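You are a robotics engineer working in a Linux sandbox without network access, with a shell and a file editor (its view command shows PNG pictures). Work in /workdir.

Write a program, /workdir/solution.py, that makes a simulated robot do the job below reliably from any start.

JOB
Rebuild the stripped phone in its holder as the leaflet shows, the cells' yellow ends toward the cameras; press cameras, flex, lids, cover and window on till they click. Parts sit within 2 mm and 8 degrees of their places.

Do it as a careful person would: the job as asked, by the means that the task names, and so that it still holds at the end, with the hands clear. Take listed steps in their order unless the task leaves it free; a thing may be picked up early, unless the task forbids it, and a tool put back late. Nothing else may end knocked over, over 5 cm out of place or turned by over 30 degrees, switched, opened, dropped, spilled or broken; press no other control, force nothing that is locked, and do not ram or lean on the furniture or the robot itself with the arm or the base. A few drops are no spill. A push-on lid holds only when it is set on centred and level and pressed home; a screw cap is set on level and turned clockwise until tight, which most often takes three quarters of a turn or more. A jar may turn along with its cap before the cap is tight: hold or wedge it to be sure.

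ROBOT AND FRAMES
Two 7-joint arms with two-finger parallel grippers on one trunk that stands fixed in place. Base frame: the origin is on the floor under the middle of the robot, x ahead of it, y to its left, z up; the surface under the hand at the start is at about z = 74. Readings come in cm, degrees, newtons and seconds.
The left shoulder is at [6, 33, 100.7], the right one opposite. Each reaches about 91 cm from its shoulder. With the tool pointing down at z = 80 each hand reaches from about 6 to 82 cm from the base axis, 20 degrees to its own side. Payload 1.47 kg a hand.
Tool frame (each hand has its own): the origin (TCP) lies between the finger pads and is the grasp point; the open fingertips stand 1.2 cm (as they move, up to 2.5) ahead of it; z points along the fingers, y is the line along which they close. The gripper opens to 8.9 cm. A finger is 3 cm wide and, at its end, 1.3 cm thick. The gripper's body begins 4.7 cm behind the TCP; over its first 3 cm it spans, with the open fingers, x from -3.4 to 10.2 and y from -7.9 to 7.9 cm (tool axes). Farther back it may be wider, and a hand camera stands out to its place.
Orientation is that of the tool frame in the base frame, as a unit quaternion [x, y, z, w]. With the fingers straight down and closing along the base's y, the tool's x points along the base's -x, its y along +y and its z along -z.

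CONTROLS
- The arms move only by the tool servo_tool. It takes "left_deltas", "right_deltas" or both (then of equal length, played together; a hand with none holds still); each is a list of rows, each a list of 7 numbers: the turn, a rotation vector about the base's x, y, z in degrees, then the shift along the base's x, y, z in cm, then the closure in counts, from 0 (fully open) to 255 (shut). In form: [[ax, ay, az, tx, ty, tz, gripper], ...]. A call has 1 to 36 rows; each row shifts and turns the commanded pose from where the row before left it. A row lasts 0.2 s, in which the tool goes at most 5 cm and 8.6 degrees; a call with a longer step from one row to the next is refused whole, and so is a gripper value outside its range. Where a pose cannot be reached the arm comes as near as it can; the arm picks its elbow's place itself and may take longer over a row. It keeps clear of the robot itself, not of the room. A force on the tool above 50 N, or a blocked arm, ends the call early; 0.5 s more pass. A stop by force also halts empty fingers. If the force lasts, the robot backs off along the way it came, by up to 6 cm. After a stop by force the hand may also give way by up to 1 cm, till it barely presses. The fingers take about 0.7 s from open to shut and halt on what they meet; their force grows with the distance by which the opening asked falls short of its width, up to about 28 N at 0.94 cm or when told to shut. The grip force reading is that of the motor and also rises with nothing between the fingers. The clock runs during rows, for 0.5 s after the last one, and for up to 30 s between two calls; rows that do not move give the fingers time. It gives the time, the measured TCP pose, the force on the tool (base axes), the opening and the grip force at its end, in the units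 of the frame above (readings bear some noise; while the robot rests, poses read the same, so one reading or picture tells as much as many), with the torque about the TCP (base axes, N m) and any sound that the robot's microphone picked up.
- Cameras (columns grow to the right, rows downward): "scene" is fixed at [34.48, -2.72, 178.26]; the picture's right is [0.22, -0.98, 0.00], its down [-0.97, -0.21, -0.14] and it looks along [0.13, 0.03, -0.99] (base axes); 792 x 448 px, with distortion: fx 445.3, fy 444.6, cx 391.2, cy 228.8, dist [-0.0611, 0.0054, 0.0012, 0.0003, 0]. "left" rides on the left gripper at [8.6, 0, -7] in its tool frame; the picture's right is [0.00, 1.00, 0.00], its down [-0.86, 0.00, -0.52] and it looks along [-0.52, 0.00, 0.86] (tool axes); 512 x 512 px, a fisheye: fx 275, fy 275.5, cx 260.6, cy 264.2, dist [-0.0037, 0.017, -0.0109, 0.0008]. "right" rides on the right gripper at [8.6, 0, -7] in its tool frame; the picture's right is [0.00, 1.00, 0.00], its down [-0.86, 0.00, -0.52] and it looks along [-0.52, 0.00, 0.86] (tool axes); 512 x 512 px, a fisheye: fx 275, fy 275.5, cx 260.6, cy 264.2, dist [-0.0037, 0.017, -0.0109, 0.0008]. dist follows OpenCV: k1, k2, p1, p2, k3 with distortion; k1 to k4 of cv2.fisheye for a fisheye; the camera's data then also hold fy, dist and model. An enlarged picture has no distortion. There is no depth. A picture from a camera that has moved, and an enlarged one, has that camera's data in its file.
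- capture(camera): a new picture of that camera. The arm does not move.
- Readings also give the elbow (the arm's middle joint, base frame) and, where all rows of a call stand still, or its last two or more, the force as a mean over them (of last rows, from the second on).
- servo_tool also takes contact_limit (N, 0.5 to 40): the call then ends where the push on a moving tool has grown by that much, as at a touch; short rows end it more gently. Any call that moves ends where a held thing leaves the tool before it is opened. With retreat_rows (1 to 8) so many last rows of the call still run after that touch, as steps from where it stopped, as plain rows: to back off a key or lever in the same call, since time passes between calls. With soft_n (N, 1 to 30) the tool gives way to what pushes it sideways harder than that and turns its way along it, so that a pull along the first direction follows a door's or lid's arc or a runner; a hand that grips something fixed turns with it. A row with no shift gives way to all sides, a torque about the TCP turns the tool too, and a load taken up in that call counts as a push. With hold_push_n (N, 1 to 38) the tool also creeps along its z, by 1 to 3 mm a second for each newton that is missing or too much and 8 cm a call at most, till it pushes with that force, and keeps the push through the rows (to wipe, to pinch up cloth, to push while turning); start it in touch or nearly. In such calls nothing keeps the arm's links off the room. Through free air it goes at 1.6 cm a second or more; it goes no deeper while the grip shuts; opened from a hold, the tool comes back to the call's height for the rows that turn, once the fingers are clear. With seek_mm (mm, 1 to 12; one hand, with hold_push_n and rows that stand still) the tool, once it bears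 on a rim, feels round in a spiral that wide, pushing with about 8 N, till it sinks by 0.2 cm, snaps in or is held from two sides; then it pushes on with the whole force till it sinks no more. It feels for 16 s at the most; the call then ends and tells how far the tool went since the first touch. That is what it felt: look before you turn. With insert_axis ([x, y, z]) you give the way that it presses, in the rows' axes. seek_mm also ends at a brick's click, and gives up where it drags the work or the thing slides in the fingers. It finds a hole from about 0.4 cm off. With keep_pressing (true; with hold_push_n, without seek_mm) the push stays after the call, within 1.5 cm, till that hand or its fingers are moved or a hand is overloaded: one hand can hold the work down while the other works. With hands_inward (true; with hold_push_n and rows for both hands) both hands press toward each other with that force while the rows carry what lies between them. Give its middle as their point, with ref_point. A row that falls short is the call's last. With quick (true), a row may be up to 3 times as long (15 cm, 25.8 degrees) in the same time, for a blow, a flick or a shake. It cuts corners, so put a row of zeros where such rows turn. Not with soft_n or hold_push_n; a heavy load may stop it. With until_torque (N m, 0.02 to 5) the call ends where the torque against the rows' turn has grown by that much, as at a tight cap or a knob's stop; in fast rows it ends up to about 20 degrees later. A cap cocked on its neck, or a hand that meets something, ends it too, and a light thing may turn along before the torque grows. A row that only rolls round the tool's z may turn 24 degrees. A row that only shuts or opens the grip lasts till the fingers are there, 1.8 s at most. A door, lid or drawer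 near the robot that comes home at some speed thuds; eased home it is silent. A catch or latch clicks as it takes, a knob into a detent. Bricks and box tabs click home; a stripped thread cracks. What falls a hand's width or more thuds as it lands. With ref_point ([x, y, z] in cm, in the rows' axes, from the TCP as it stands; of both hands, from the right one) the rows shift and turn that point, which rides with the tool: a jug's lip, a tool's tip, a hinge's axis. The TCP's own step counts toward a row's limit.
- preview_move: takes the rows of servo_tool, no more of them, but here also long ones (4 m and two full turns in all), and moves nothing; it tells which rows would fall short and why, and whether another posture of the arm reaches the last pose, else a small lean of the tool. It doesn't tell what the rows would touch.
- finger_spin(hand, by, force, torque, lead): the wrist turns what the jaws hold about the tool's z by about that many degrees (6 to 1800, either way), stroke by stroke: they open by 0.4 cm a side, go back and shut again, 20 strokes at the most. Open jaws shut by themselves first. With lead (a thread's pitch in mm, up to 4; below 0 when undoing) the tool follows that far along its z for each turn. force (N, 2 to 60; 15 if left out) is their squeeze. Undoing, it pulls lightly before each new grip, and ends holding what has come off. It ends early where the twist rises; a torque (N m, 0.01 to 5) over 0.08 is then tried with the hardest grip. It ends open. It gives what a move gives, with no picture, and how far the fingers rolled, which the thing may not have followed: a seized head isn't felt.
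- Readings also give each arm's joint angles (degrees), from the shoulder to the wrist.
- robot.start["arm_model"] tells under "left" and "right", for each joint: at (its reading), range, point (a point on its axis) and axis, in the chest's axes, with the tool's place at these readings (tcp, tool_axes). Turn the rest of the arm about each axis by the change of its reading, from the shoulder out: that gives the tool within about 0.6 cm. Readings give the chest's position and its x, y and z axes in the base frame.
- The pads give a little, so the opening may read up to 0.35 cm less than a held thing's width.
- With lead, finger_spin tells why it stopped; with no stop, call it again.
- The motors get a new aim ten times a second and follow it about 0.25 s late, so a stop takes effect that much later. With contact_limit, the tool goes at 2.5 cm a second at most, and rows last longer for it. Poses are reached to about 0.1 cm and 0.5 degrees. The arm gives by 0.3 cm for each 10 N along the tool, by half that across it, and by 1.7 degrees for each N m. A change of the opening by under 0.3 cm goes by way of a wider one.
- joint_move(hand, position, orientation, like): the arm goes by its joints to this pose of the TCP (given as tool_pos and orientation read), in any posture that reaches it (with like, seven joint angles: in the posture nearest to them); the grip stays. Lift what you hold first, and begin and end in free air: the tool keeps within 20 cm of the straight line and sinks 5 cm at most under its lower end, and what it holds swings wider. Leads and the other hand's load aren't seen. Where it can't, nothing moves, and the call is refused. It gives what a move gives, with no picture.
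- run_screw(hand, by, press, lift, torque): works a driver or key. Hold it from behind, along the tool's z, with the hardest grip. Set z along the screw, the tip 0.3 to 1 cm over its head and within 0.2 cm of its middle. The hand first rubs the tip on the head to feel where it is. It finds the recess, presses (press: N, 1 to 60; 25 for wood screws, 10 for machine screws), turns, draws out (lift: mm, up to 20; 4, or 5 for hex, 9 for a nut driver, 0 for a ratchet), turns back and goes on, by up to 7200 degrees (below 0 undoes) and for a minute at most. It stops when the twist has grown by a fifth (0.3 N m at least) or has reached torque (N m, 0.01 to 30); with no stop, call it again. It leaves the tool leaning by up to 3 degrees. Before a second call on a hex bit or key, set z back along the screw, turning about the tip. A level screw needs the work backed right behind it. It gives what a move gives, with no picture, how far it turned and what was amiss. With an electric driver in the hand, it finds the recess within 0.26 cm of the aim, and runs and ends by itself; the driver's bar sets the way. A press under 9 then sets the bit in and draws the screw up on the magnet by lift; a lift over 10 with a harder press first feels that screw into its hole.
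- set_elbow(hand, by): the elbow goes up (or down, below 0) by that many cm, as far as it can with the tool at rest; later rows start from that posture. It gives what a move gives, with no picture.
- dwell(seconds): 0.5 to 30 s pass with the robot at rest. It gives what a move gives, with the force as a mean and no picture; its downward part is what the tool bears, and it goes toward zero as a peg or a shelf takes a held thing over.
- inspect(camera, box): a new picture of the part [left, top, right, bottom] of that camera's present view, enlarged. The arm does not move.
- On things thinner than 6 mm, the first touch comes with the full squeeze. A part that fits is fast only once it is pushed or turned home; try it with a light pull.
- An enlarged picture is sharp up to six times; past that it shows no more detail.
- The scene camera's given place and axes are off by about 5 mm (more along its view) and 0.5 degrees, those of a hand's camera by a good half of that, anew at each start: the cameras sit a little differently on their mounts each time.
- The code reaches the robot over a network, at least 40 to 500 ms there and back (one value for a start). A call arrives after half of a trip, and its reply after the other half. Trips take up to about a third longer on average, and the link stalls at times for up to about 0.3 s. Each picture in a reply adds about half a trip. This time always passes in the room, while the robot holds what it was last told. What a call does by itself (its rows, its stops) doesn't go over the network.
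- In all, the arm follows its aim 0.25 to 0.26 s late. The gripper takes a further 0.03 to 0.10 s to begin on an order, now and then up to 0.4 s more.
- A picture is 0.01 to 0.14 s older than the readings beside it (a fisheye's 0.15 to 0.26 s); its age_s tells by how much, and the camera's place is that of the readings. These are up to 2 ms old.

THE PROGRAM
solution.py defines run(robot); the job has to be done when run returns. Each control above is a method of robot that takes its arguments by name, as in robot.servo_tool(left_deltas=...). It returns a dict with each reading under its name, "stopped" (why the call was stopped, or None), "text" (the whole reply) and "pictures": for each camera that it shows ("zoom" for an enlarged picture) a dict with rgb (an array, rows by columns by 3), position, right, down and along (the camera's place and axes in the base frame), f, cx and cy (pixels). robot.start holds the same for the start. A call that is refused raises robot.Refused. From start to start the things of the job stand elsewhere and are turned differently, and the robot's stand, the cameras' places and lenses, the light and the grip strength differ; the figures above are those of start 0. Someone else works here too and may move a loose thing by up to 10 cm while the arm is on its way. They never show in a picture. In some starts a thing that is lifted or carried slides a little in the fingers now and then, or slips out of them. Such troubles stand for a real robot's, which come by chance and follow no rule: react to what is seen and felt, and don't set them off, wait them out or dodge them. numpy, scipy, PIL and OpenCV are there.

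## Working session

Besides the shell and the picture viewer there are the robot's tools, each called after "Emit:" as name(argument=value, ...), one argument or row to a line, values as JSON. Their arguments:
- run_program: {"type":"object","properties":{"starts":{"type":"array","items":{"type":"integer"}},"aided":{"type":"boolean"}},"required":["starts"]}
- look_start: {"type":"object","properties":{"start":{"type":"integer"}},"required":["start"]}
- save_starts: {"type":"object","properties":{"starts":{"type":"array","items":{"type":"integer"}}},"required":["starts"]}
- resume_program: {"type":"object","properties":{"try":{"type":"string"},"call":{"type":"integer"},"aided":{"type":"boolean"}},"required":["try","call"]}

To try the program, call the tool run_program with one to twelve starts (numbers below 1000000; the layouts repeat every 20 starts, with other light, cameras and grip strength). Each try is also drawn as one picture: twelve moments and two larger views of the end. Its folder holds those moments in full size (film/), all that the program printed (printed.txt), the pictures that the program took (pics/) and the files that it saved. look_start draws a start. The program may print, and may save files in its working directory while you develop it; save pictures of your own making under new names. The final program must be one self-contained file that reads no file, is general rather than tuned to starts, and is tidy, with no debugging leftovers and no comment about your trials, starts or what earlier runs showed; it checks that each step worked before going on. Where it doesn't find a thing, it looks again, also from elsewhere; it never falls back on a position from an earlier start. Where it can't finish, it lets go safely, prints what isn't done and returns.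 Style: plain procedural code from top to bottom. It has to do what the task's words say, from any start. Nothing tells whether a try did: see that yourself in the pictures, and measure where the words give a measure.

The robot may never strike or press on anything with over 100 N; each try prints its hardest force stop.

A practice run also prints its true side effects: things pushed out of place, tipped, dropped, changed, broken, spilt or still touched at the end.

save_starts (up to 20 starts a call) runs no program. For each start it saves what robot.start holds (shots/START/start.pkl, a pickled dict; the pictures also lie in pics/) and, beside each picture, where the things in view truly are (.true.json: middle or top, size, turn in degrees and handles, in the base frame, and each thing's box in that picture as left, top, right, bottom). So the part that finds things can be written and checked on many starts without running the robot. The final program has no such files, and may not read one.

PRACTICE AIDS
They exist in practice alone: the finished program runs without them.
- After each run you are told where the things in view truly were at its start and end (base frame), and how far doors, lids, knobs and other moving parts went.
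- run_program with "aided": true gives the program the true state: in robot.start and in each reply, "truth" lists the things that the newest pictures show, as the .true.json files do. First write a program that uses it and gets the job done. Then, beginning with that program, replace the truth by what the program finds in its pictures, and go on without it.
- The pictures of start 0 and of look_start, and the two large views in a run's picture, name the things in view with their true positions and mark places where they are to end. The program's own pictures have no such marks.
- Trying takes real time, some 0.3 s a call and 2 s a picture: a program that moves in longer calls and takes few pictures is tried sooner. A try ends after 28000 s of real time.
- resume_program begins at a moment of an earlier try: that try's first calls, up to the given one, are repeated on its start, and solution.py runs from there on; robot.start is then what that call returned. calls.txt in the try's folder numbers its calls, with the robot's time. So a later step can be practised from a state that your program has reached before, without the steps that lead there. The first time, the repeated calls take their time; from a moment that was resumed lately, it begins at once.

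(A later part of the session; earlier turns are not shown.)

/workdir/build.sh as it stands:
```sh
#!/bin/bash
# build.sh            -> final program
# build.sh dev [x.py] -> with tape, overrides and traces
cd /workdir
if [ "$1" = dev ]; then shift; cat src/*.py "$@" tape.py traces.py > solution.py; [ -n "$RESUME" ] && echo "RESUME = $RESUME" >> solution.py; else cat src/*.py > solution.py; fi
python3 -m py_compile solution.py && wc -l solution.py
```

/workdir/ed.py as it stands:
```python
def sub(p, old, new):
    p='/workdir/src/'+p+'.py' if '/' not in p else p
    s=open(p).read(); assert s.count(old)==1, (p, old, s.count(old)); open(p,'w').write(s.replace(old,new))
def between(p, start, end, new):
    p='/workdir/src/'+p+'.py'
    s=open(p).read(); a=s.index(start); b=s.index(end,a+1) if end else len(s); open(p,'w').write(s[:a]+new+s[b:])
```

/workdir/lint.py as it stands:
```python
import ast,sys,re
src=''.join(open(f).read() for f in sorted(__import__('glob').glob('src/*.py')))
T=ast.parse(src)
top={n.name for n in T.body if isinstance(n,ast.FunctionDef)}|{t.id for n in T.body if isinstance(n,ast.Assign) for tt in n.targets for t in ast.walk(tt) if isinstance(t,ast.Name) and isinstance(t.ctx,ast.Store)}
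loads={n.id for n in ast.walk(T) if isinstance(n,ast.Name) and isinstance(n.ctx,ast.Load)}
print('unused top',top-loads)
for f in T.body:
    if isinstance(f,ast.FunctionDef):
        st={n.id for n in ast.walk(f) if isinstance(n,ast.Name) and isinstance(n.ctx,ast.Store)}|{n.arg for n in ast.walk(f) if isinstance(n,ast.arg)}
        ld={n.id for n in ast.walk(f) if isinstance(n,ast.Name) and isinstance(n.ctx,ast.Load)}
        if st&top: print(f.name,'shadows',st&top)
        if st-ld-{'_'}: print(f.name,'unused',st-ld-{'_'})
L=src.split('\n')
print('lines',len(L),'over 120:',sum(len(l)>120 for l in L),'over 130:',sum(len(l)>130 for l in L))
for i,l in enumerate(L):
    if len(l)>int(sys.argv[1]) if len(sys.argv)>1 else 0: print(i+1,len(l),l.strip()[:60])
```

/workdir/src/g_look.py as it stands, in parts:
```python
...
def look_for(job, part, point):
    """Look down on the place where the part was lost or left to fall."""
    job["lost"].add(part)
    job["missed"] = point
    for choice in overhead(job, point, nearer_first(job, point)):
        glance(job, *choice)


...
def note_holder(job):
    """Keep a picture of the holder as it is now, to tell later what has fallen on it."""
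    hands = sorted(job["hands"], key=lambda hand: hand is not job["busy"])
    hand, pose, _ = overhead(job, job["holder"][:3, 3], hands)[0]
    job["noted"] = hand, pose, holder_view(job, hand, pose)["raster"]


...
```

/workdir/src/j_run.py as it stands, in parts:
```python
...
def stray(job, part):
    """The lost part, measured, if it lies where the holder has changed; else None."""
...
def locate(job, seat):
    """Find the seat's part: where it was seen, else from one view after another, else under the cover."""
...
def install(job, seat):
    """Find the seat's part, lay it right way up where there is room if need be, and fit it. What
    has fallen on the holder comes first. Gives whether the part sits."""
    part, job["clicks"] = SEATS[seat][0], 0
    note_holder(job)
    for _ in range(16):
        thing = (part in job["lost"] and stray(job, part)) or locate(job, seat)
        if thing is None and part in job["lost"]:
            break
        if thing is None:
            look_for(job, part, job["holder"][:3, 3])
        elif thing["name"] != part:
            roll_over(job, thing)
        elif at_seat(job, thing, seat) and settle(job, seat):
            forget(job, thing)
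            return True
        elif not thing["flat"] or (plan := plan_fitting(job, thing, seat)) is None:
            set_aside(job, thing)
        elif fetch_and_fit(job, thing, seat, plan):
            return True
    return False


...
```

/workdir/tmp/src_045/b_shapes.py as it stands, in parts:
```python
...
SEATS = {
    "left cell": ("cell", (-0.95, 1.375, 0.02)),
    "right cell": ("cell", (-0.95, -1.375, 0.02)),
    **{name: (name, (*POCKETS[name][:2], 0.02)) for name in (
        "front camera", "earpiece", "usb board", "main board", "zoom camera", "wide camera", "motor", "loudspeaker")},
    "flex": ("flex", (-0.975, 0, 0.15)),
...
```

```bash
cd /workdir; python3 ex13.py 046; grep -h " take " runs/046_start*/trace.txt | grep -v "skew 0" | cut -c1-200
```

```text
== 046_start60 ok 13 
  #132 right cell: |13(40) t lay |0F(31) t ok#186 
  #203 front camera: |d0F(36) t lay |d0F(6) tR |s0F(1) tR |0F(38) t ok#332 
  #352 earpiece: |d1(6) t lay |d0F(17) tR |0F(3) t ok#438 
  #459 usb board: |d3(7) t lay |d0F(21) tR |d0F(15) t lay |d0F(4) tR |NO |NO |d6(6) t! |NO |e29(3) t! |0F(6) t ok#673 
  #694 main board: |1(12) t slip lay |0F(10) t lay |0F(1) t ok#772 
  #789 zoom camera: |s11(11) t lay |s0F(2) tR |0F(36) t ok#884 
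  #901 wide camera: |0(4) t lay |0F(18) t ok#965 
  #981 motor: |d0F(25) t! |d0F(35) t lay |d0F(17) tR |0F(23) t ok#1121 
  #1136 loudspeaker: |0F(3) t lay |0F(14) t ok#1192 
  #1207 flex: |6(9) UNSETTLED#1220 t lay |0F(1) t ok#1277 
  #1293 speaker lid: |27(40) t lay |0F(15) t ok#1355 
  #1371 copper lid: |d17(4) slide |d15(4) t lay |d0F(40) tR |s0F(0) tR |0F(7) t ok#1506
== 046_start62 ok 13 
  #169 right cell: |22(6) t lay |0F(33) t ok#238 
  #292 front camera: |2(38) t lay |0F(38) t ok#352 
  #369 earpiece: |1(5) t lay |0F(3) t ok#434 
  #452 usb board: |0(41) t lay |0F(1) t ok#511 
  #528 main board: |7(4) t lay |0F(1) t ok#590 
  #610 zoom camera: |s0F(2) t lay |s0F(2) tR |d0F(29) t lay |d0F(34) tR |s0F(2) tR |0F(35) t ok#791 
  #808 wide camera: |31(2) t lay |0F(36) t ok#869 
  #886 motor: |3(42) t lay |0F(28) t ok#961 
  #977 loudspeaker: |1(3) t lay |0F(15) t ok#1037 
  #1057 flex: |d1(18) t lay |d4(31) t lay |d0F(45) tR |s0F(13) tR |0F(32) t ok#1237 
  #1254 speaker lid: |d0F(11) t lay |d0F(13) tR |e0F(1) tR |0F(18) t ok#1400 
  #1419 copper lid: |d18(4) t! |d26(4) t! |d24(7) slide |d9(15) t lay |d0F(3) tR |e0F(3) tR |0F(5) t ok#1610
== 046_start64 ok 13 
  #138 right cell: |0(26) t lay |0F(17) t ok#199 
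  #216 front camera: |s2(2) t lay |s0F(0) tR |NO |NO |0F(42) t ok#328 
  #346 earpiece: |1(22) t lay |0F(4) t ok#408 
  #429 usb board: |d17(38) t! |d13(28) slip t! |d17(30) t! |d15(3) slide |d13(37) t! |d3(41) t! |d1(16) slide |0F(9) t lay |0F(7) t ok#636 
  #653 main board: |6(6) t slip lay |9(18) t lay |0F(2) t ok#729 
  #750 zoom camera: |0F(35) t ok#791 
  #842 motor: |d0F(24) t lay |d0F(44) tR slip |s0F(16) t lay |s34(34) t lay |s0F(8) tR |d0F(46) tR |NO |s0F(15) tR |0F(37) t ok#1121 
  #1137 loudspeaker: |0F(5) t ok#1232 
  #1252 flex: |7(25) t lay |0F(30) t ok#1328 
  #1348 speaker lid: |5(2) t lay |0F(15) t ok#1415 
  #1435 copper lid: |d0F(3) t lay |d0F(3) tR |s0F(0) tR |0F(25) t ok#1578
== 046_start78 ok 13 
  #162 right cell: |4(7) t lay |0F(11) t ok#227 
  #243 front camera: |0(8) t lay |0F(38) t ok#313 
  #330 earpiece: |d0F(14) t lay |d0F(28) tR |e0F(19) tR |0F(3) t ok#469 
  #486 usb board: |32(35) t lay |0F(3) t ok#545 
  #563 main board: |NO |0F(1) t ok#598 
  #615 zoom camera: |1(36) t lay |0F(36) t ok#675 
  #693 wide camera: |d0F(40) t lay |d0F(3) tR |s0F(1) tR |0F(16) t ok#827 
  #847 motor: |NO |NO |NO |s0F(3) t lay |s0F(10) tR |d0F(33) tR |0F(41) t ok#1024 
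  #1040 loudspeaker: |12(41) t lay |0F(4) t ok#1098 
  #1118 flex: |29(34) t lay |0F(39) t ok#1197 
  #1217 speaker lid: |0F(25) t ok#1264 
  #1282 copper lid: |d38(13) t lay |d0F(5) tR |e0F(1) tR |0F(13) t ok#1423
#369 take earpiece upside down right take 90 put None off -1.75 w 0.8 room 0.76/0.00 depth 0.59 gap 0.00 lean 0 slant 0 skew -6 => [ 1.76 -0.   -2.38] y-90.0 t0.9 w 0.77 depth 0.57
#605 take usb board upside down right take 180 put None off 2.15 w 1.9 room 0.60/0.00 depth 0.60 gap 0.00 lean 0 slant 6 skew 6 => None w 1.44
#1153 take loudspeaker right take 0 put None off -0.54 w 1.4 room 0.50/0.00 depth 0.50 gap 0.00 lean 0 slant 0 skew 12 => [ 0.54  0.   -2.52] y0.0 t0.0 w 1.41 depth 0.48
#1404 take copper lid upside down right take 180 put None off 1.79 w 2.2 room 0.77/0.00 depth 0.77 gap 0.00 lean 0 slant 15 skew 18 => [-1.82 -0.11 -2.16] y179.5 t15.2 w 2.35 depth 0.77
#1437 take copper lid upside down right take 0 put None off -1.79 w 2.2 room 0.91/0.00 depth 0.91 gap 0.00 lean 0 slant 17 skew 30 => None w 1.68
#1454 take copper lid upside down right take 90 put None off 2.19 w 1.7 room -0.23/0.00 depth -0.15 gap 0.00 lean 0 slant 0 skew 12 => None w 2.87
#448 take usb board upside down right take 180 put None off 1.87 w 1.9 room 0.47/0.00 depth 0.47 gap 0.00 lean 0 slant 15 skew 6 => None w 1.42
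#468 take usb board upside down right take 180 put None off 0.00 w 1.9 room 0.10/0.00 depth 0.21 gap 0.00 lean 0 slant 0 skew -30 => None w 1.49
#261 take front camera right take 90 put None off -1.24 w 0.9 room 0.85/0.00 depth 0.58 gap 0.00 lean 0 slant 0 skew -12 => [ 1.24 -0.   -2.42] y-90.0 t0.2 w 0.91 depth 0.56
#505 take usb board right take 270 put None off -1.62 w 0.9 room 0.39/0.00 depth 0.39 gap 0.00 lean 0 slant 2 skew -18 => [ 1.75  0.45 -2.64] y90.7 t32.2 w 0.93 depth 0.34
```

```bash
cd /workdir && cp -r src tmp/src_046 && ./build.sh && grep -n -i -E "trial|earlier|debug|practice|truth|tried|run[s ]|print\(" solution.py | cut -c1-170; sed -n '/^def table_spots/,/^def top_of/p;/^def set_aside/,/^# ----/p;/^def widened/,$p' src/h_handle.py
```

```text
2193 solution.py
515:    """Fit where other edges run close by: from each of the shifts, and keep the best."""
1396:def footprint(thing, margin):
1414:    points = np.r_[footprint(thing, 0.3), [middle_of(thing)]]
1600:    if top_under(footprint(thing, 0.1), solids_of(SHAPES["holder"], job["holder"]), 0.0) > grip["point"][2, 3] + 0.6:
1743:    large and slopes, before them. Where one has not moved it, the other is tried."""
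1745:    ring = np.concatenate([footprint(thing, margin) for margin in (0.3, 1.0, 1.7)])
1906:    points = np.r_[footprint(thing, 0.2), footprint(thing, 0.0) / 2 + middle_of(thing) / 2]
2192:        print(f"Stopped: {trouble}. Not done:", ", ".join(seat for seat in SEATS if seat not in job["filled"]))
def table_spots(job):
    """Points on the part of the table where things may be laid."""
    return on_table(job, job["holder"])[:3, 3] + grid(range(-13, 12, 2), range(-30, 27, 2))


def free_places(job, hand, thing, held, suits):
    """Poses of the hand that would lay the held thing on bare table that suits it, away from where
    it lay: the roomiest and nearest first."""
    solids, middle = obstacles(job, thing) + solids_of(SHAPES[thing["name"]], thing["pose"]), job["holder"][:3, 3]
    _, _, length, width = SHAPES[thing["name"]][0][:4]
    spots = table_spots(job) - UP * held[2, 3]
    beyond = np.maximum(np.linalg.norm(spots[:, :2] - SHOULDER[:2] * (1, -1), axis=1) - 62, 0)
    spots = spots[np.argsort(np.linalg.norm(spots - hand["aim"][:3, 3], axis=1) + 10 * beyond)]
    yaws = sorted(range(0, 360, 20), key=lambda yaw: abs(wrap(yaw - yaw_of(hand["aim"]))))
    for margin in (3.0, 1.8, 0.8):
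        area = grid(*(np.arange(-side / 2 - margin, side / 2 + margin + 0.2, 0.4) for side in (length, width)))
        for spot in spots:
            if top_under(spot + 0.7 * margin * AROUND, solids, 0.0):
                continue
            for pose in (pose_at(spot, yaw) for yaw in yaws):
                lying = on_table(job, pose @ held)
                points = apply(lying, area)
                bare = points[:, 0].min() > middle[0] - 19 and not top_under(points, solids, 0.0)
                if bare and strain(job, hand, pose) < 0.15 and suits(lying):
                    yield pose


def lower(job, hand, z):
    """Bring the hand down till what it holds touches, at about the height z."""
    move(job, hand, at_height(hand["aim"], z + 2.0), step=1.0, rest=0, contact_limit=4)
    move(job, hand, at_height(hand["aim"], z - 1.0), step=0.15, contact_limit=2)


def anywhere(pose):
    return True


def lay_down(job, hand, thing, held, suits=anywhere):
    """Lay the held thing on a free place, one that suits it if there is any. Gives its new sighting;
    if it is lost on the way, looks for it and gives None."""
    places = chain(free_places(job, hand, thing, held, suits), free_places(job, hand, thing, held, anywhere))
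    pose = next(places, at_height(hand["aim"], table_level(job) - held[2, 3]))
    forget(job, thing)
    travel(job, hand, above(job, pose))
    if holding(hand):
        lower(job, hand, pose[2, 3])
    kept, lying = holding(hand), on_table(job, hand["aim"] @ held)
    let_go(job, hand)
    if not kept:
        look_for(job, part_of(thing), lying[:3, 3])
        return None
    job["loose"].insert(0, dict(name=thing["name"], pose=lying, score=0.95))
    return job["loose"][0]


def clear_sightings(job, thing):
    """Forget a part that has been taken up, and the poorer readings of it."""
    job["loose"] = [other for other in others(job, thing)
                    if other["score"] > 0.5 or not covers(thing, middle_of(other), 0.5)]


def top_of(name, pose, along=0.0):
def set_aside(job, thing, suits=anywhere, favoured=None):
    """Take the thing from wherever it lies, and lay it flat where there is room round it. If there
    is no grip with room for the fingers, or it has slipped them twice, only slide it clear. Gives
    its new sighting if it was laid down."""
    plan = plan_taking(job, thing, favoured)
    if plan and plan["lack"] > 0.05 and MODELS[thing["name"]]["radius"] < 1.6:
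        skews = range(-42, 43, 6) if period_of(thing["name"]) > 1 else (0, 5, -5)
        plan = plan_taking(job, thing, favoured, 0.3, skews)
    if plan is None or plan["lack"] > 0.2 or failures_at(job, thing) >= 2:
        slide_clear(job, thing)
    elif (held := take(job, thing, plan)) is None:
        thing.pop("flat")
        let_go(job, plan["hand"])
    else:
        clear_sightings(job, thing)
        return lay_down(job, plan["hand"], thing, held, suits)
    return None


# ---------------------------------------------------------------------------------------------
def widened(solids, margin):
    return [(box, half + (margin, margin, 0.2)) for box, half in solids]


def make_room(job, thing):
    """Of the places on the right where the thing could be rolled on a bare table, clear the one at
    which the fewest parts are in the way."""
    def in_the_way(plan, other):
        solids = widened(solids_of(SHAPES[other["name"]], other["pose"]), 3.5)
        return not all(hand_clear(job, plan[stage], plan["take"]["width"], solids) for stage in ("start", "end"))

    parts = [other for other in believed(job) if other is not thing and other["name"] != "rest"]
    fixed = widened(obstacles(dict(job, loose=[other for other in believed(job) if other["name"] == "rest"])), 2.5)
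    spots = [spot for spot in table_spots(job) if spot[1] < job["holder"][1, 3] - 8]
    poses = [pose_at(spot, yaw) for spot in spots for yaw in range(0, 180, 20)]
    plans = [plan for pose in poses if (plan := plan_rolling(job, thing["name"], pose, fixed))]
    plan = cheapest(dict(plan, cost=plan["cost"] + sum(in_the_way(plan, other) for other in parts)) for plan in plans)
    for other in parts:
        if plan and in_the_way(plan, other) and look_closely(job, other):
            set_aside(job, other, lambda pose: not in_the_way(plan, dict(other, pose=pose)))


def roll_over(job, thing):
    """Roll the thing onto its next face. Where there is no room for that, or the grip has failed,
    move it to a better place, and if there is none, make one."""
    def plan_at(pose, margin=0.2):
        return plan_rolling(job, thing["name"], pose, widened(solids, margin))

    def roomy(pose):
        return all(plan_at(pose @ pose_at(NONE, yaw), 1.2) for yaw in (-5, 5))

    solids = obstacles(job, thing)
    plan = thing["flat"] and not failures_at(job, thing) and plan_at(thing["pose"])
    if not plan:
        laid = set_aside(job, thing, roomy, favoured=job["hands"][0])
        if laid and not plan_at(laid["pose"]):
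            make_room(job, laid)
        return
    hand, height = plan["hand"], max(travel_height(job), plan["end"][2, 3] + 3)
    if take(job, thing, plan) is not None:
        move(job, hand, at_height(hand["aim"], height), step=1.0, rest=0)
        if not lean_to(job, hand, at_height(plan["end"], height)):
            lower(job, hand, plan["end"][2, 3])
    let_go(job, hand)
    forget(job, thing)
    look_for(job, part_of(thing), middle_of(thing))
```

```bash
cd /workdir && export OMP_NUM_THREADS=1 && cat > e5.py <<'E'
from ed import *
J='j_run'
sub(J,'''    part, job["clicks"] = SEATS[seat][0], 0
    note_holder(job)
    for _ in range(16):
        thing = (part in job["lost"] and stray(job, part)) or locate(job, seat)
        if thing is None and part in job["lost"]:
            break
        if thing is None:
            look_for(job, part, job["holder"][:3, 3])
''','''    part, job["clicks"], searches = SEATS[seat][0], 0, 0
    note_holder(job)
    for _ in range(24):
        thing = (part in job["lost"] and stray(job, part)) or locate(job, seat)
        if thing is None:
            searches += 1
            if searches == 3:
                break
            look_for(job, part, job["holder"][:3, 3])
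''')
E
PYTHONPATH=. python3 e5.py && ./build.sh && python3 lint.py 120 && cp -r src tmp/src_047
```

```text
2194 solution.py
unused top {'run'}
anywhere unused {'pose'}
lines 2195 over 120: 0 over 130: 0
```

Emit:
run_program(
  starts=[260,261,262,263,264,265,266,267,268,269,270,271],
)

```text
start 260: the program ran to its end; ended at 893 s after 631 calls; force stops 0; side effects: none; picture: runs/047_start260/film.png
truly, at the start (base frame, cm): battery cell middle [50.4, -20.3, 74.3], turned 76.0 degrees; battery cell middle [48.6, 17.2, 74.3], turned -134.0 degrees; earpiece middle [73.3, -13.8, 74.3], turned -9.0 degrees; main board middle [66.1, 20.4, 74.3], turned 138.0 degrees; usb board middle [54.8, 19.4, 74.3], turned 140.0 degrees; loudspeaker middle [40.8, 0.5, 74.3], turned 135.0 degrees; vibration motor middle [43.1, -14.0, 74.3], turned 133.0 degrees; wide camera middle [57.1, -13.8, 74.4], turned -172.0 degrees; zoom camera middle [43.9, 24.8, 74.4], turned 138.0 degrees; flex bridge middle [63.3, -12.5, 74.3], turned 46.0 degrees; copper shield lid middle [41.0, 1.7, 74.6], turned -139.0 degrees; speaker lid middle [49.4, 9.0, 74.2], turned 138.0 degrees; teal back cover middle [64.4, -28.9, 74.5], turned 87.0 degrees; camera window middle [72.6, -19.9, 74.2], turned 155.0 degrees; parts rest middle [68.5, 0.0, 74.5], turned -90.0 degrees; end guide middle [41.8, 42.5, 75.1], turned -87.0 degrees
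truly, at the end (base frame, cm): battery cell middle [52.6, -1.4, 76.9], turned -90.0 degrees; battery cell middle [52.6, 1.4, 76.9], turned -90.0 degrees; main board middle [56.9, -1.0, 76.9], turned -90.0 degrees; usb board middle [48.5, 0.1, 76.9], turned -90.0 degrees; loudspeaker middle [48.5, -1.8, 76.9], turned 90.0 degrees; vibration motor middle [48.3, 2.0, 76.9], turned 174.0 degrees; wide camera middle [58.7, 1.8, 77.0], turned 90.0 degrees; zoom camera middle [57.1, 1.8, 77.0], turned 180.0 degrees; flex bridge middle [52.5, 0.0, 77.1], turned 90.0 degrees; copper shield lid middle [57.1, -1.3, 77.1], turned -90.0 degrees; speaker lid middle [48.5, -1.8, 77.1], turned -90.0 degrees; teal back cover middle [53.5, 0.0, 77.1], turned -90.0 degrees; camera window middle [58.0, 1.8, 77.6], turned 90.0 degrees; laminating mould middle [48.0, 62.5, 76.6], turned -90.0 degrees; end guide middle [41.8, 42.5, 75.1], turned -87.0 degrees; end guide middle [48.0, 42.5, 75.1], turned -94.0 degrees

start 261: the program ran to its end; ended at 883 s after 622 calls; force stops 0; side effects: none; picture: runs/047_start261/film.png
truly, at the start (base frame, cm): battery cell middle [45.7, 0.6, 74.3], turned -35.0 degrees; battery cell middle [49.7, 8.9, 74.3], turned -89.0 degrees; earpiece middle [38.4, 15.0, 74.3], turned 98.0 degrees; main board middle [61.0, -7.9, 74.3], turned -18.0 degrees; usb board middle [35.9, -34.4, 74.3], turned -162.0 degrees; loudspeaker middle [53.3, -29.3, 74.3], turned -102.0 degrees; vibration motor middle [43.8, 12.9, 74.3], turned 42.0 degrees; front camera middle [24.4, -14.3, 74.3], turned 79.0 degrees; wide camera middle [22.6, 4.8, 74.4], turned -138.0 degrees; zoom camera middle [56.5, 0.5, 74.4], turned 8.0 degrees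; flex bridge middle [30.3, -0.5, 74.3], turned -64.0 degrees; copper shield lid middle [45.9, -18.3, 74.2], turned -41.0 degrees; speaker lid middle [41.9, -22.8, 74.2], turned 89.0 degrees; teal back cover middle [41.7, -43.7, 74.5], turned -108.0 degrees; camera window middle [49.6, -42.5, 74.8], turned -50.0 degrees; thumb nut middle [53.0, 27.7, 74.8], turned 90.0 degrees
truly, at the end (base frame, cm): battery cell middle [37.6, -8.6, 76.9], turned -90.0 degrees; battery cell middle [37.6, -11.4, 76.9], turned -90.0 degrees; earpiece middle [44.1, -10.2, 76.9], turned 90.0 degrees; main board middle [42.0, -11.0, 76.9], turned -90.0 degrees; usb board middle [33.5, -9.9, 76.9], turned -90.0 degrees; loudspeaker middle [33.5, -11.9, 76.9], turned -90.0 degrees; vibration motor middle [33.3, -8.0, 76.9], turned -8.0 degrees; front camera middle [44.1, -12.0, 76.9], turned 91.0 degrees; wide camera middle [43.8, -8.2, 77.0], turned 1.0 degrees; zoom camera middle [42.1, -8.2, 77.0], turned -88.0 degrees; flex bridge middle [37.5, -10.0, 77.1], turned -90.0 degrees; copper shield lid middle [42.2, -11.3, 77.1], turned 90.0 degrees; speaker lid middle [33.5, -11.9, 77.1], turned 90.0 degrees; teal back cover middle [38.5, -10.0, 77.1], turned -90.0 degrees; camera window middle [43.0, -8.2, 77.6], turned 90.0 degrees; laminating mould middle [33.0, 52.5, 76.6], turned -90.0 degrees

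start 262: the program ran to its end; ended at 1007 s after 644 calls; force stops 0; side effects: none; picture: runs/047_start262/film.png
truly, at the start (base frame, cm): battery cell middle [32.6, -5.9, 74.3], turned 158.0 degrees; battery cell middle [54.2, 9.7, 74.3], turned 156.0 degrees; earpiece middle [42.7, -19.9, 74.3], turned -108.0 degrees; main board middle [36.5, 8.0, 74.3], turned 42.0 degrees; usb board middle [49.4, -19.2, 74.3], turned -86.0 degrees; loudspeaker middle [39.1, -19.8, 74.3], turned 69.0 degrees; vibration motor middle [54.7, -5.8, 74.3], turned 47.0 degrees; front camera middle [58.3, -23.0, 74.3], turned -33.0 degrees; wide camera middle [36.9, 3.2, 74.4], turned 42.0 degrees; zoom camera middle [61.4, 12.6, 74.4], turned 102.0 degrees; flex bridge middle [33.8, -34.6, 74.3], turned -29.0 degrees; speaker lid middle [58.9, -16.9, 75.3], turned 64.0 degrees; teal back cover middle [47.1, -33.1, 74.8], turned 80.0 degrees; camera window middle [45.8, -35.0, 74.2], turned -162.0 degrees; parts rest middle [60.5, -10.8, 74.5], turned -96.0 degrees; end guide middle [44.2, 32.5, 75.1], turned -88.0 degrees
truly, at the end (base frame, cm): battery cell middle [42.6, -8.6, 76.9], turned -90.0 degrees; battery cell middle [42.6, -11.4, 76.9], turned -90.0 degrees; earpiece middle [49.1, -10.2, 76.9], turned -89.0 degrees; main board middle [47.0, -10.9, 76.9], turned -90.0 degrees; usb board middle [38.4, -9.8, 76.9], turned -90.0 degrees; loudspeaker middle [38.5, -11.8, 76.9], turned 91.0 degrees; vibration motor middle [38.3, -8.0, 76.9], turned 77.0 degrees; front camera middle [49.1, -12.0, 76.9], turned 1.0 degrees; wide camera middle [48.8, -8.2, 77.0], turned -89.0 degrees; zoom camera middle [47.1, -8.2, 77.0], turned 1.0 degrees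; flex bridge middle [42.5, -10.0, 77.1], turned -90.0 degrees; speaker lid middle [38.5, -11.8, 77.1], turned -90.0 degrees; teal back cover middle [43.5, -10.0, 77.1], turned -90.0 degrees; camera window middle [47.9, -8.2, 77.6], turned -90.0 degrees; laminating mould middle [38.0, 52.5, 76.6], turned -90.0 degrees; bare display middle [56.3, 60.5, 75.2], turned -88.0 degrees

start 263: the program ran to its end; ended at 931 s after 669 calls; force stops 0; side effects: none; picture: runs/047_start263/film.png
truly, at the start (base frame, cm): battery cell middle [39.6, 10.3, 74.3], turned -26.0 degrees; battery cell middle [70.2, 19.6, 74.3], turned 175.0 degrees; earpiece middle [58.0, 9.8, 74.3], turned 116.0 degrees; main board middle [35.1, -1.2, 74.3], turned -137.0 degrees; usb board middle [33.9, -29.3, 74.3], turned 150.0 degrees; loudspeaker middle [54.6, 11.6, 74.3], turned 162.0 degrees; vibration motor middle [37.0, -12.5, 74.3], turned 6.0 degrees; front camera middle [69.4, 2.2, 74.3], turned -97.0 degrees; wide camera middle [69.4, 8.7, 74.4], turned 9.0 degrees; zoom camera middle [43.2, 3.8, 74.4], turned 137.0 degrees; flex bridge middle [69.7, -14.8, 74.3], turned 21.0 degrees; copper shield lid middle [61.8, 11.9, 74.2], turned 13.0 degrees; speaker lid middle [73.8, 9.1, 74.2], turned 91.0 degrees; teal back cover middle [55.0, -27.9, 74.5], turned -107.0 degrees; camera window middle [43.6, -17.1, 74.2], turned 117.0 degrees; end guide middle [43.0, 37.6, 75.1], turned -94.0 degrees
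truly, at the end (base frame, cm): battery cell middle [47.5, -3.6, 76.9], turned -90.0 degrees; battery cell middle [47.6, -6.4, 76.9], turned -90.0 degrees; earpiece middle [54.1, -5.2, 76.9], turned 90.0 degrees; main board middle [52.0, -5.9, 76.9], turned -90.0 degrees; usb board middle [43.5, -4.8, 76.9], turned -90.0 degrees; loudspeaker middle [43.5, -6.8, 76.9], turned -90.0 degrees; vibration motor middle [43.3, -3.0, 76.9], turned 40.0 degrees; wide camera middle [53.8, -3.2, 77.0], turned -90.0 degrees; zoom camera middle [52.1, -3.2, 77.0], turned 90.0 degrees; flex bridge middle [47.5, -5.0, 77.1], turned -90.0 degrees; copper shield lid middle [52.2, -6.2, 77.1], turned 90.0 degrees; speaker lid middle [43.5, -6.8, 77.1], turned -90.0 degrees; teal back cover middle [48.5, -5.0, 77.1], turned -90.0 degrees; camera window middle [53.0, -3.2, 77.6], turned 90.0 degrees; laminating mould middle [43.0, 57.5, 76.6], turned -90.0 degrees; end guide middle [36.8, 37.5, 75.1], turned -87.0 degrees

start 264: the program ran to its end; ended at 1016 s after 620 calls; force stops 0; side effects: none; picture: runs/047_start264/film.png
truly, at the start (base frame, cm): battery cell middle [38.7, 11.7, 74.3], turned -6.0 degrees; battery cell middle [46.5, 11.7, 74.3], turned 147.0 degrees; earpiece middle [39.6, -13.7, 74.3], turned -166.0 degrees; main board middle [46.5, -17.7, 74.3], turned -167.0 degrees; usb board middle [25.1, -13.9, 74.3], turned 101.0 degrees; loudspeaker middle [24.7, -2.4, 74.3], turned 93.0 degrees; vibration motor middle [32.6, -20.4, 74.3], turned 69.0 degrees; front camera middle [33.9, 6.5, 74.3], turned -25.0 degrees; wide camera middle [25.3, 7.4, 74.4], turned -4.0 degrees; zoom camera middle [54.1, 17.7, 74.4], turned 175.0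 degrees; flex bridge middle [58.1, -16.7, 74.3], turned 84.0 degrees; copper shield lid middle [35.2, 17.3, 74.2], turned -10.0 degrees; speaker lid middle [51.9, -20.9, 74.2], turned -81.0 degrees; teal back cover middle [32.2, -32.3, 74.5], turned 120.0 degrees; camera window middle [34.4, -16.0, 74.2], turned 25.0 degrees; parts rest middle [53.5, -5.0, 74.5], turned -90.0 degrees
truly, at the end (base frame, cm): battery cell middle [37.5, -3.6, 76.9], turned -90.0 degrees; battery cell middle [37.6, -6.4, 76.9], turned -90.0 degrees; earpiece middle [44.1, -5.2, 76.9], turned -90.0 degrees; main board middle [41.9, -5.9, 76.9], turned -90.0 degrees; usb board middle [33.4, -4.8, 76.9], turned -90.0 degrees; loudspeaker middle [33.4, -6.8, 76.9], turned 90.0 degrees; vibration motor middle [33.3, -3.0, 76.9], turned 34.0 degrees; front camera middle [44.1, -7.0, 76.9], turned 0.0 degrees; wide camera middle [43.8, -3.2, 77.0], turned 89.0 degrees; zoom camera middle [42.1, -3.2, 77.0], turned 89.0 degrees; flex bridge middle [37.5, -5.0, 77.1], turned -90.0 degrees; copper shield lid middle [42.1, -6.2, 77.1], turned 90.0 degrees; speaker lid middle [33.4, -6.8, 77.1], turned -90.0 degrees; teal back cover middle [38.5, -5.0, 77.1], turned -90.0 degrees; camera window middle [43.0, -3.2, 77.6], turned 90.0 degrees; laminating mould middle [33.0, 57.5, 76.6], turned -90.0 degrees

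start 265: the program ran to its end; ended at 879 s after 602 calls; force stops 0; side effects: none; picture: runs/047_start265/film.png
truly, at the start (base frame, cm): battery cell middle [32.1, 29.3, 74.3], turned 58.0 degrees; battery cell middle [55.6, 12.2, 74.3], turned -67.0 degrees; earpiece middle [25.8, -10.9, 74.3], turned 9.0 degrees; main board middle [42.0, 20.2, 74.3], turned -164.0 degrees; usb board middle [30.7, 8.9, 74.3], turned -53.0 degrees; loudspeaker middle [44.0, 9.8, 74.3], turned -143.0 degrees; vibration motor middle [28.1, 21.2, 74.3], turned -93.0 degrees; front camera middle [61.1, 7.5, 74.3], turned -6.0 degrees; wide camera middle [60.5, -5.9, 74.4], turned -7.0 degrees; zoom camera middle [32.0, 16.7, 74.4], turned -144.0 degrees; flex bridge middle [45.3, -15.8, 74.3], turned -114.0 degrees; copper shield lid middle [55.4, -11.2, 74.2], turned -16.0 degrees; speaker lid middle [42.3, 26.5, 74.2], turned 9.0 degrees; teal back cover middle [33.6, -18.9, 74.5], turned 5.0 degrees; camera window middle [62.9, 0.2, 74.2], turned 63.0 degrees; end guide middle [39.2, 42.5, 75.1], turned -88.0 degrees
truly, at the end (base frame, cm): battery cell middle [37.5, 1.4, 76.9], turned -90.0 degrees; battery cell middle [37.6, -1.4, 76.9], turned -90.0 degrees; main board middle [42.0, -0.9, 76.9], turned -90.0 degrees; usb board middle [33.5, 0.2, 76.9], turned -90.0 degrees; loudspeaker middle [33.5, -1.8, 76.9], turned -90.0 degrees; vibration motor middle [33.3, 2.0, 76.9], turned -78.0 degrees; front camera middle [44.1, -2.0, 76.9], turned -91.0 degrees; wide camera middle [43.7, 1.8, 77.0], turned -91.0 degrees; zoom camera middle [42.0, 1.8, 77.0], turned -91.0 degrees; flex bridge middle [37.5, 0.0, 77.1], turned -90.0 degrees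; copper shield lid middle [42.2, -1.2, 77.1], turned -90.0 degrees; speaker lid middle [33.5, -1.8, 77.1], turned -90.0 degrees; teal back cover middle [38.5, 0.0, 77.1], turned -90.0 degrees; camera window middle [43.0, 1.8, 77.6], turned 90.0 degrees; laminating mould middle [33.0, 62.5, 76.6], turned -90.0 degrees; end guide middle [33.0, 42.6, 75.1], turned -94.0 degrees

start 266: the program ran to its end; ended at 946 s after 645 calls; force stops 0; side effects: none; picture: runs/047_start266/film.png
truly, at the start (base frame, cm): battery cell middle [41.3, 19.5, 74.3], turned 40.0 degrees; battery cell middle [52.9, 4.9, 74.3], turned 4.0 degrees; earpiece middle [47.9, 7.8, 74.3], turned -76.0 degrees; main board middle [48.9, 13.4, 74.3], turned 176.0 degrees; usb board middle [41.9, -22.5, 74.3], turned 170.0 degrees; loudspeaker middle [51.9, -24.1, 74.3], turned -114.0 degrees; vibration motor middle [64.5, -14.9, 74.3], turned -37.0 degrees; front camera middle [46.5, 3.1, 74.3], turned -178.0 degrees; wide camera middle [36.9, -0.1, 74.4], turned -124.0 degrees; zoom camera middle [51.2, 17.0, 74.4], turned 177.0 degrees; flex bridge middle [58.9, -26.9, 74.3], turned 114.0 degrees; copper shield lid middle [50.7, 25.6, 74.2], turned -58.0 degrees; speaker lid middle [52.1, -7.6, 74.8], turned 178.0 degrees; teal back cover middle [38.6, -35.3, 74.5], turned -39.0 degrees; camera window middle [62.7, 7.4, 74.2], turned -59.0 degrees; end guide middle [44.2, 32.5, 75.1], turned -88.0 degrees
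truly, at the end (base frame, cm): battery cell middle [42.5, -8.6, 76.9], turned -90.0 degrees; battery cell middle [42.6, -11.4, 76.9], turned -90.0 degrees; earpiece middle [49.1, -10.2, 76.9], turned -91.0 degrees; main board middle [47.0, -11.0, 76.9], turned -90.0 degrees; usb board middle [38.5, -9.8, 76.9], turned -90.0 degrees; loudspeaker middle [38.5, -11.9, 76.9], turned -90.0 degrees; vibration motor middle [38.3, -8.0, 76.9], turned -116.0 degrees; front camera middle [49.1, -12.1, 76.9], turned -89.0 degrees; wide camera middle [48.7, -8.2, 77.0], turned 0.0 degrees; zoom camera middle [47.1, -8.2, 77.0], turned 89.0 degrees; flex bridge middle [42.5, -10.0, 77.1], turned -90.0 degrees; copper shield lid middle [47.2, -11.3, 77.1], turned -90.0 degrees; speaker lid middle [38.5, -11.9, 77.1], turned -91.0 degrees; teal back cover middle [43.5, -10.0, 77.1], turned -90.0 degrees; camera window middle [47.9, -8.2, 77.6], turned -90.0 degrees; laminating mould middle [38.0, 52.5, 76.6], turned -90.0 degrees

start 267: the program ran to its end; ended at 1010 s after 637 calls; force stops 0; side effects: none; picture: runs/047_start267/film.png
truly, at the start (base frame, cm): battery cell middle [31.5, -31.3, 74.3], turned -97.0 degrees; battery cell middle [47.8, 10.5, 74.3], turned 113.0 degrees; earpiece middle [28.3, 6.6, 74.3], turned 168.0 degrees; main board middle [32.0, 20.9, 74.3], turned 14.0 degrees; usb board middle [46.1, -20.1, 74.3], turned -136.0 degrees; loudspeaker middle [37.2, -25.2, 74.3], turned -57.0 degrees; vibration motor middle [27.5, -38.7, 74.3], turned 33.0 degrees; front camera middle [31.5, 13.5, 74.3], turned 98.0 degrees; wide camera middle [59.1, 3.0, 74.4], turned 103.0 degrees; zoom camera middle [51.7, 4.4, 74.4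], turned -133.0 degrees; flex bridge middle [58.5, -23.4, 74.3], turned -155.0 degrees; copper shield lid middle [51.0, -21.3, 74.2], turned 18.0 degrees; speaker lid middle [59.5, 14.7, 74.2], turned 139.0 degrees; teal back cover middle [44.8, -37.4, 74.5], turned -134.0 degrees; camera window middle [31.7, -6.2, 75.4], turned 134.0 degrees; thumb nut middle [53.0, 27.7, 74.8], turned 90.0 degrees
truly, at the end (base frame, cm): battery cell middle [37.6, -11.4, 76.9], turned -90.0 degrees; battery cell middle [37.6, -8.6, 76.9], turned -90.0 degrees; earpiece middle [44.1, -10.2, 76.9], turned -90.0 degrees; main board middle [42.0, -10.9, 76.9], turned -90.0 degrees; usb board middle [33.4, -9.8, 76.9], turned -90.0 degrees; loudspeaker middle [33.5, -11.8, 76.9], turned -90.0 degrees; vibration motor middle [33.3, -8.0, 76.9], turned 57.0 degrees; front camera middle [44.1, -12.0, 76.9], turned 90.0 degrees; wide camera middle [43.8, -8.2, 77.0], turned -180.0 degrees; zoom camera middle [42.1, -8.2, 77.0], turned 180.0 degrees; flex bridge middle [37.5, -10.0, 77.1], turned 91.0 degrees; copper shield lid middle [42.2, -11.2, 77.1], turned 90.0 degrees; speaker lid middle [33.5, -11.8, 77.1], turned -90.0 degrees; teal back cover middle [38.5, -10.0, 77.1], turned -90.0 degrees; camera window middle [42.9, -8.2, 77.6], turned 90.0 degrees; laminating mould middle [33.0, 52.5, 76.6], turned -90.0 degrees

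start 268: the program ran to its end; ended at 1270 s after 816 calls; force stops 0; side effects: none; picture: runs/047_start268/film.png
truly, at the start (base frame, cm): battery cell middle [26.3, 3.1, 74.3], turned 31.0 degrees; battery cell middle [45.6, 18.9, 74.3], turned 95.0 degrees; earpiece middle [57.0, 7.6, 74.3], turned -21.0 degrees; main board middle [43.2, 10.9, 74.3], turned 50.0 degrees; usb board middle [28.3, 17.7, 74.3], turned 99.0 degrees; loudspeaker middle [61.5, -0.3, 74.3], turned -93.0 degrees; vibration motor middle [28.0, -13.8, 74.3], turned -98.0 degrees; front camera middle [26.3, 25.3, 74.3], turned 8.0 degrees; wide camera middle [35.3, 4.8, 74.4], turned -17.0 degrees; zoom camera middle [40.3, 3.9, 74.4], turned 83.0 degrees; flex bridge middle [28.5, -30.7, 74.3], turned 123.0 degrees; copper shield lid middle [25.6, -4.1, 74.2], turned -13.0 degrees; speaker lid middle [57.2, -19.8, 74.2], turned -80.0 degrees; teal back cover middle [41.1, -25.0, 74.5], turned -50.0 degrees; camera window middle [34.4, 16.1, 74.2], turned 169.0 degrees; thumb nut middle [53.0, 32.7, 74.8], turned 90.0 degrees
truly, at the end (base frame, cm): battery cell middle [37.6, -6.4, 76.9], turned -90.0 degrees; battery cell middle [37.5, -3.6, 76.9], turned -90.0 degrees; earpiece middle [44.1, -5.2, 76.9], turned -91.0 degrees; main board middle [42.0, -6.0, 76.9], turned -90.0 degrees; usb board middle [33.5, -4.8, 76.9], turned -90.0 degrees; loudspeaker middle [33.4, -6.8, 76.9], turned 90.0 degrees; vibration motor middle [33.3, -3.0, 76.9], turned -48.0 degrees; front camera middle [44.0, -7.1, 76.9], turned -1.0 degrees; wide camera middle [43.7, -3.2, 77.0], turned 179.0 degrees; zoom camera middle [42.0, -3.2, 77.0], turned -87.0 degrees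; flex bridge middle [37.5, -5.0, 77.1], turned 90.0 degrees; copper shield lid middle [42.2, -6.3, 77.1], turned 90.0 degrees; speaker lid middle [33.4, -6.8, 77.1], turned 89.0 degrees; teal back cover middle [38.5, -5.0, 77.1], turned -90.0 degrees; camera window middle [43.0, -3.2, 77.6], turned -90.0 degrees; laminating mould middle [33.0, 57.5, 76.6], turned -90.0 degrees

start 269: the program ran to its end; ended at 955 s after 673 calls; force stops 0; side effects: none; picture: runs/047_start269/film.png
truly, at the start (base frame, cm): battery cell middle [59.1, 10.1, 74.3], turned 53.0 degrees; battery cell middle [37.6, -17.7, 74.3], turned 8.0 degrees; earpiece middle [35.6, -24.2, 74.3], turned 115.0 degrees; main board middle [53.5, 2.0, 74.3], turned 8.0 degrees; usb board middle [40.5, -24.0, 74.3], turned 67.0 degrees; loudspeaker middle [42.2, -2.2, 74.3], turned 141.0 degrees; vibration motor middle [35.1, -7.5, 74.3], turned -153.0 degrees; front camera middle [67.4, -3.8, 74.3], turned 143.0 degrees; wide camera middle [45.0, 10.1, 74.4], turned -11.0 degrees; zoom camera middle [42.0, 4.8, 74.4], turned 128.0 degrees; flex bridge middle [42.2, -31.4, 74.3], turned -87.0 degrees; copper shield lid middle [42.0, -41.4, 74.7], turned 118.0 degrees; speaker lid middle [56.8, -11.8, 75.1], turned 103.0 degrees; teal back cover middle [49.1, -40.3, 74.5], turned -107.0 degrees; camera window middle [54.3, -26.2, 74.2], turned -164.0 degrees; parts rest middle [63.5, -15.0, 74.5], turned -90.0 degrees
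truly, at the end (base frame, cm): battery cell middle [47.6, -16.4, 76.9], turned -90.0 degrees; battery cell middle [47.5, -13.6, 76.9], turned -90.0 degrees; earpiece middle [54.1, -15.2, 76.9], turned -90.0 degrees; main board middle [52.0, -15.9, 76.9], turned -90.0 degrees; usb board middle [43.5, -14.9, 76.9], turned -90.0 degrees; loudspeaker middle [43.5, -16.8, 76.9], turned 90.0 degrees; vibration motor middle [43.3, -13.0, 76.9], turned 164.0 degrees; wide camera middle [53.8, -13.2, 77.0], turned 90.0 degrees; zoom camera middle [52.1, -13.2, 77.0], turned 91.0 degrees; flex bridge middle [47.5, -15.0, 77.1], turned -90.0 degrees; copper shield lid middle [52.2, -16.2, 77.1], turned 90.0 degrees; speaker lid middle [43.5, -16.8, 77.1], turned 90.0 degrees; teal back cover middle [48.5, -15.0, 77.1], turned -90.0 degrees; camera window middle [53.0, -13.2, 77.6], turned -90.0 degrees; laminating mould middle [43.0, 47.5, 76.6], turned -90.0 degrees; parts rest middle [63.5, -15.0, 74.5], turned -90.0 degrees

start 270: the program ran to its end; ended at 995 s after 665 calls; force stops 0; side effects: none; picture: runs/047_start270/film.png
truly, at the start (base frame, cm): battery cell middle [35.1, -21.8, 74.3], turned -180.0 degrees; battery cell middle [37.7, 11.1, 74.3], turned 112.0 degrees; earpiece middle [37.4, 20.8, 74.3], turned 18.0 degrees; main board middle [55.4, 19.5, 74.3], turned -39.0 degrees; usb board middle [32.4, -15.3, 74.3], turned 135.0 degrees; loudspeaker middle [31.4, 3.7, 74.3], turned -88.0 degrees; vibration motor middle [46.5, 17.4, 74.3], turned -50.0 degrees; front camera middle [32.5, -5.1, 74.3], turned 46.0 degrees; wide camera middle [42.0, 1.6, 74.4], turned -99.0 degrees; zoom camera middle [43.1, 7.3, 74.4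], turned -9.0 degrees; flex bridge middle [49.9, -17.0, 74.9], turned -174.0 degrees; copper shield lid middle [29.8, -20.3, 74.2], turned -106.0 degrees; speaker lid middle [50.1, -18.6, 74.2], turned -12.0 degrees; teal back cover middle [47.8, -30.0, 74.5], turned -132.0 degrees; camera window middle [57.9, -37.4, 74.2], turned 164.0 degrees; parts rest middle [58.5, -10.0, 74.5], turned -90.0 degrees
truly, at the end (base frame, cm): battery cell middle [42.6, -11.4, 76.9], turned -90.0 degrees; battery cell middle [42.6, -8.6, 76.9], turned -90.0 degrees; earpiece middle [49.1, -10.2, 76.9], turned 90.0 degrees; main board middle [47.0, -10.9, 76.9], turned -90.0 degrees; usb board middle [38.5, -9.8, 76.9], turned -90.0 degrees; loudspeaker middle [38.5, -11.9, 76.9], turned -90.0 degrees; vibration motor middle [38.3, -8.0, 76.9], turned -38.0 degrees; front camera middle [49.1, -12.0, 76.9], turned 90.0 degrees; wide camera middle [48.8, -8.2, 77.0], turned 89.0 degrees; zoom camera middle [47.1, -8.2, 77.0], turned -179.0 degrees; flex bridge middle [42.5, -10.0, 77.1], turned 90.0 degrees; copper shield lid middle [47.2, -11.2, 77.1], turned -89.0 degrees; speaker lid middle [38.5, -11.9, 77.1], turned 90.0 degrees; teal back cover middle [43.5, -10.0, 77.1], turned -90.0 degrees; camera window middle [48.0, -8.2, 77.6], turned 90.0 degrees; laminating mould middle [38.0, 52.5, 76.6], turned -90.0 degrees

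start 271: the program ran to its end; ended at 926 s after 596 calls; force stops 0; side effects: none; picture: runs/047_start271/film.png
truly, at the start (base frame, cm): battery cell middle [24.1, -11.7, 74.3], turned 170.0 degrees; battery cell middle [48.4, 6.6, 74.3], turned 92.0 degrees; earpiece middle [62.2, -1.6, 74.3], turned 135.0 degrees; main board middle [33.8, 4.1, 74.3], turned -10.0 degrees; usb board middle [40.7, 7.6, 74.3], turned -102.0 degrees; loudspeaker middle [45.1, -17.7, 74.3], turned -37.0 degrees; vibration motor middle [60.2, 5.1, 74.3], turned -116.0 degrees; front camera middle [49.5, 20.7, 74.3], turned 158.0 degrees; wide camera middle [26.0, -3.3, 74.4], turned -79.0 degrees; zoom camera middle [36.5, 16.3, 74.4], turned -98.0 degrees; flex bridge middle [33.5, -19.2, 74.3], turned -173.0 degrees; copper shield lid middle [45.2, -10.6, 74.9], turned -83.0 degrees; speaker lid middle [50.5, -19.3, 74.2], turned 158.0 degrees; teal back cover middle [32.2, -32.3, 74.5], turned -17.0 degrees; camera window middle [41.3, 21.8, 74.2], turned -137.0 degrees; thumb nut middle [53.0, 32.7, 74.8], turned 90.0 degrees
truly, at the end (base frame, cm): battery cell middle [37.6, -6.4, 76.9], turned -90.0 degrees; battery cell middle [37.5, -3.6, 76.9], turned -90.0 degrees; earpiece middle [44.1, -5.2, 76.9], turned 90.0 degrees; main board middle [42.0, -5.9, 76.9], turned -90.0 degrees; usb board middle [33.4, -4.8, 76.9], turned -90.0 degrees; loudspeaker middle [33.4, -6.8, 76.9], turned -90.0 degrees; front camera middle [44.1, -7.0, 76.9], turned 0.0 degrees; wide camera middle [43.8, -3.2, 77.0], turned 90.0 degrees; zoom camera middle [42.1, -3.2, 77.0], turned 178.0 degrees; flex bridge middle [37.5, -5.0, 77.1], turned 90.0 degrees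; copper shield lid middle [42.2, -6.2, 77.1], turned 90.0 degrees; speaker lid middle [33.4, -6.8, 77.1], turned -90.0 degrees; teal back cover middle [38.5, -5.0, 77.1], turned -90.0 degrees; camera window middle [43.0, -3.2, 77.6], turned -90.0 degrees; laminating mould middle [33.0, 57.5, 76.6], turned -90.0 degrees; cover glass middle [51.3, 56.5, 75.2], turned -92.0 degrees
```

```bash
cd /workdir && wc -l solution.py && cp solution.py /tmp/sol_before.py && ./build.sh && cmp solution.py /tmp/sol_before.py && echo same; ls runs | tail -15; ls runs/047_start260; head -c 1500 runs/047_start268/calls.txt
```

```text
2194 solution.py
2194 solution.py
same
046_start62
046_start64
046_start78
047_start260
047_start261
047_start262
047_start263
047_start264
047_start265
047_start266
047_start267
047_start268
047_start269
047_start270
047_start271
calls.txt
film
film.png
pics
printed.txt
solution.py
1 2.9 s joint_move
2 7.5 s joint_move
3 7.6 s inspect
4 12.1 s joint_move
5 13.1 s servo_tool
6 13.3 s inspect
7 14.2 s inspect
8 17.0 s joint_move
9 17.9 s joint_move
10 18.9 s servo_tool
11 19.2 s inspect
12 19.9 s inspect
13 20.9 s joint_move
14 23.6 s joint_move
15 25.9 s joint_move
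16 26.0 s inspect
17 30.1 s joint_move
18 31.1 s servo_tool
19 31.2 s inspect
20 32.2 s inspect
21 35.0 s joint_move
22 36.0 s servo_tool
23 36.1 s inspect
24 36.9 s inspect
25 39.3 s joint_move
26 39.4 s inspect
27 41.3 s joint_move
28 41.4 s inspect
29 45.6 s joint_move
30 46.5 s joint_move
31 46.6 s inspect
32 48.0 s joint_move
33 48.2 s inspect
34 51.1 s joint_move
35 51.2 s inspect
36 53.7 s joint_move
37 54.7 s joint_move
38 54.8 s inspect
39 56.2 s joint_move
40 56.4 s inspect
41 57.9 s joint_move
42 58.0 s inspect
43 64.2 s joint_move
44 68.4 s joint_move
45 69.3 s joint_move
46 71.3 s joint_move
47 71.4 s inspect
48 75.9 s joint_move
49 76.8 s joint_move
50 77.0 s inspect
51 78.4 s joint_move
52 78.6 s inspect
53 80.0 s joint_move
54 80.1 s inspect
55 83.0 s joint_move
56 83.2 s inspect
57 85.2 s joint_move
58 85.4 s inspect
59 86.8 s joint_move
60 86.9 s inspect
61 93.5 s joint_move
62 96.7 s joint_move
63 97.7 s joint_move
64 97.8 s inspect
65 100.9 s joint_move
66 103.4 s joint_move
67 104.4 s joint_move
68 104.5 s inspect
69 106.3 s joint_move
70 108.8 s joint_move
71 109.8 s joint_move
72 109.9 s inspect
73 111.6 s joint_move
74 112.8 s servo_tool
75 115.5 s servo_tool
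76 115.6 s
```

```bash
cd /workdir && for d in runs/047_start*; do echo "== $d calls: $(wc -l < $d/calls.txt)"; cat $d/printed.txt | cut -c1-260 | head -30; done
```

```text
== runs/047_start260 calls: 631
== runs/047_start261 calls: 622
== runs/047_start262 calls: 644
== runs/047_start263 calls: 669
== runs/047_start264 calls: 620
== runs/047_start265 calls: 602
== runs/047_start266 calls: 645
== runs/047_start267 calls: 637
== runs/047_start268 calls: 816
== runs/047_start269 calls: 673
== runs/047_start270 calls: 665
== runs/047_start271 calls: 596
```

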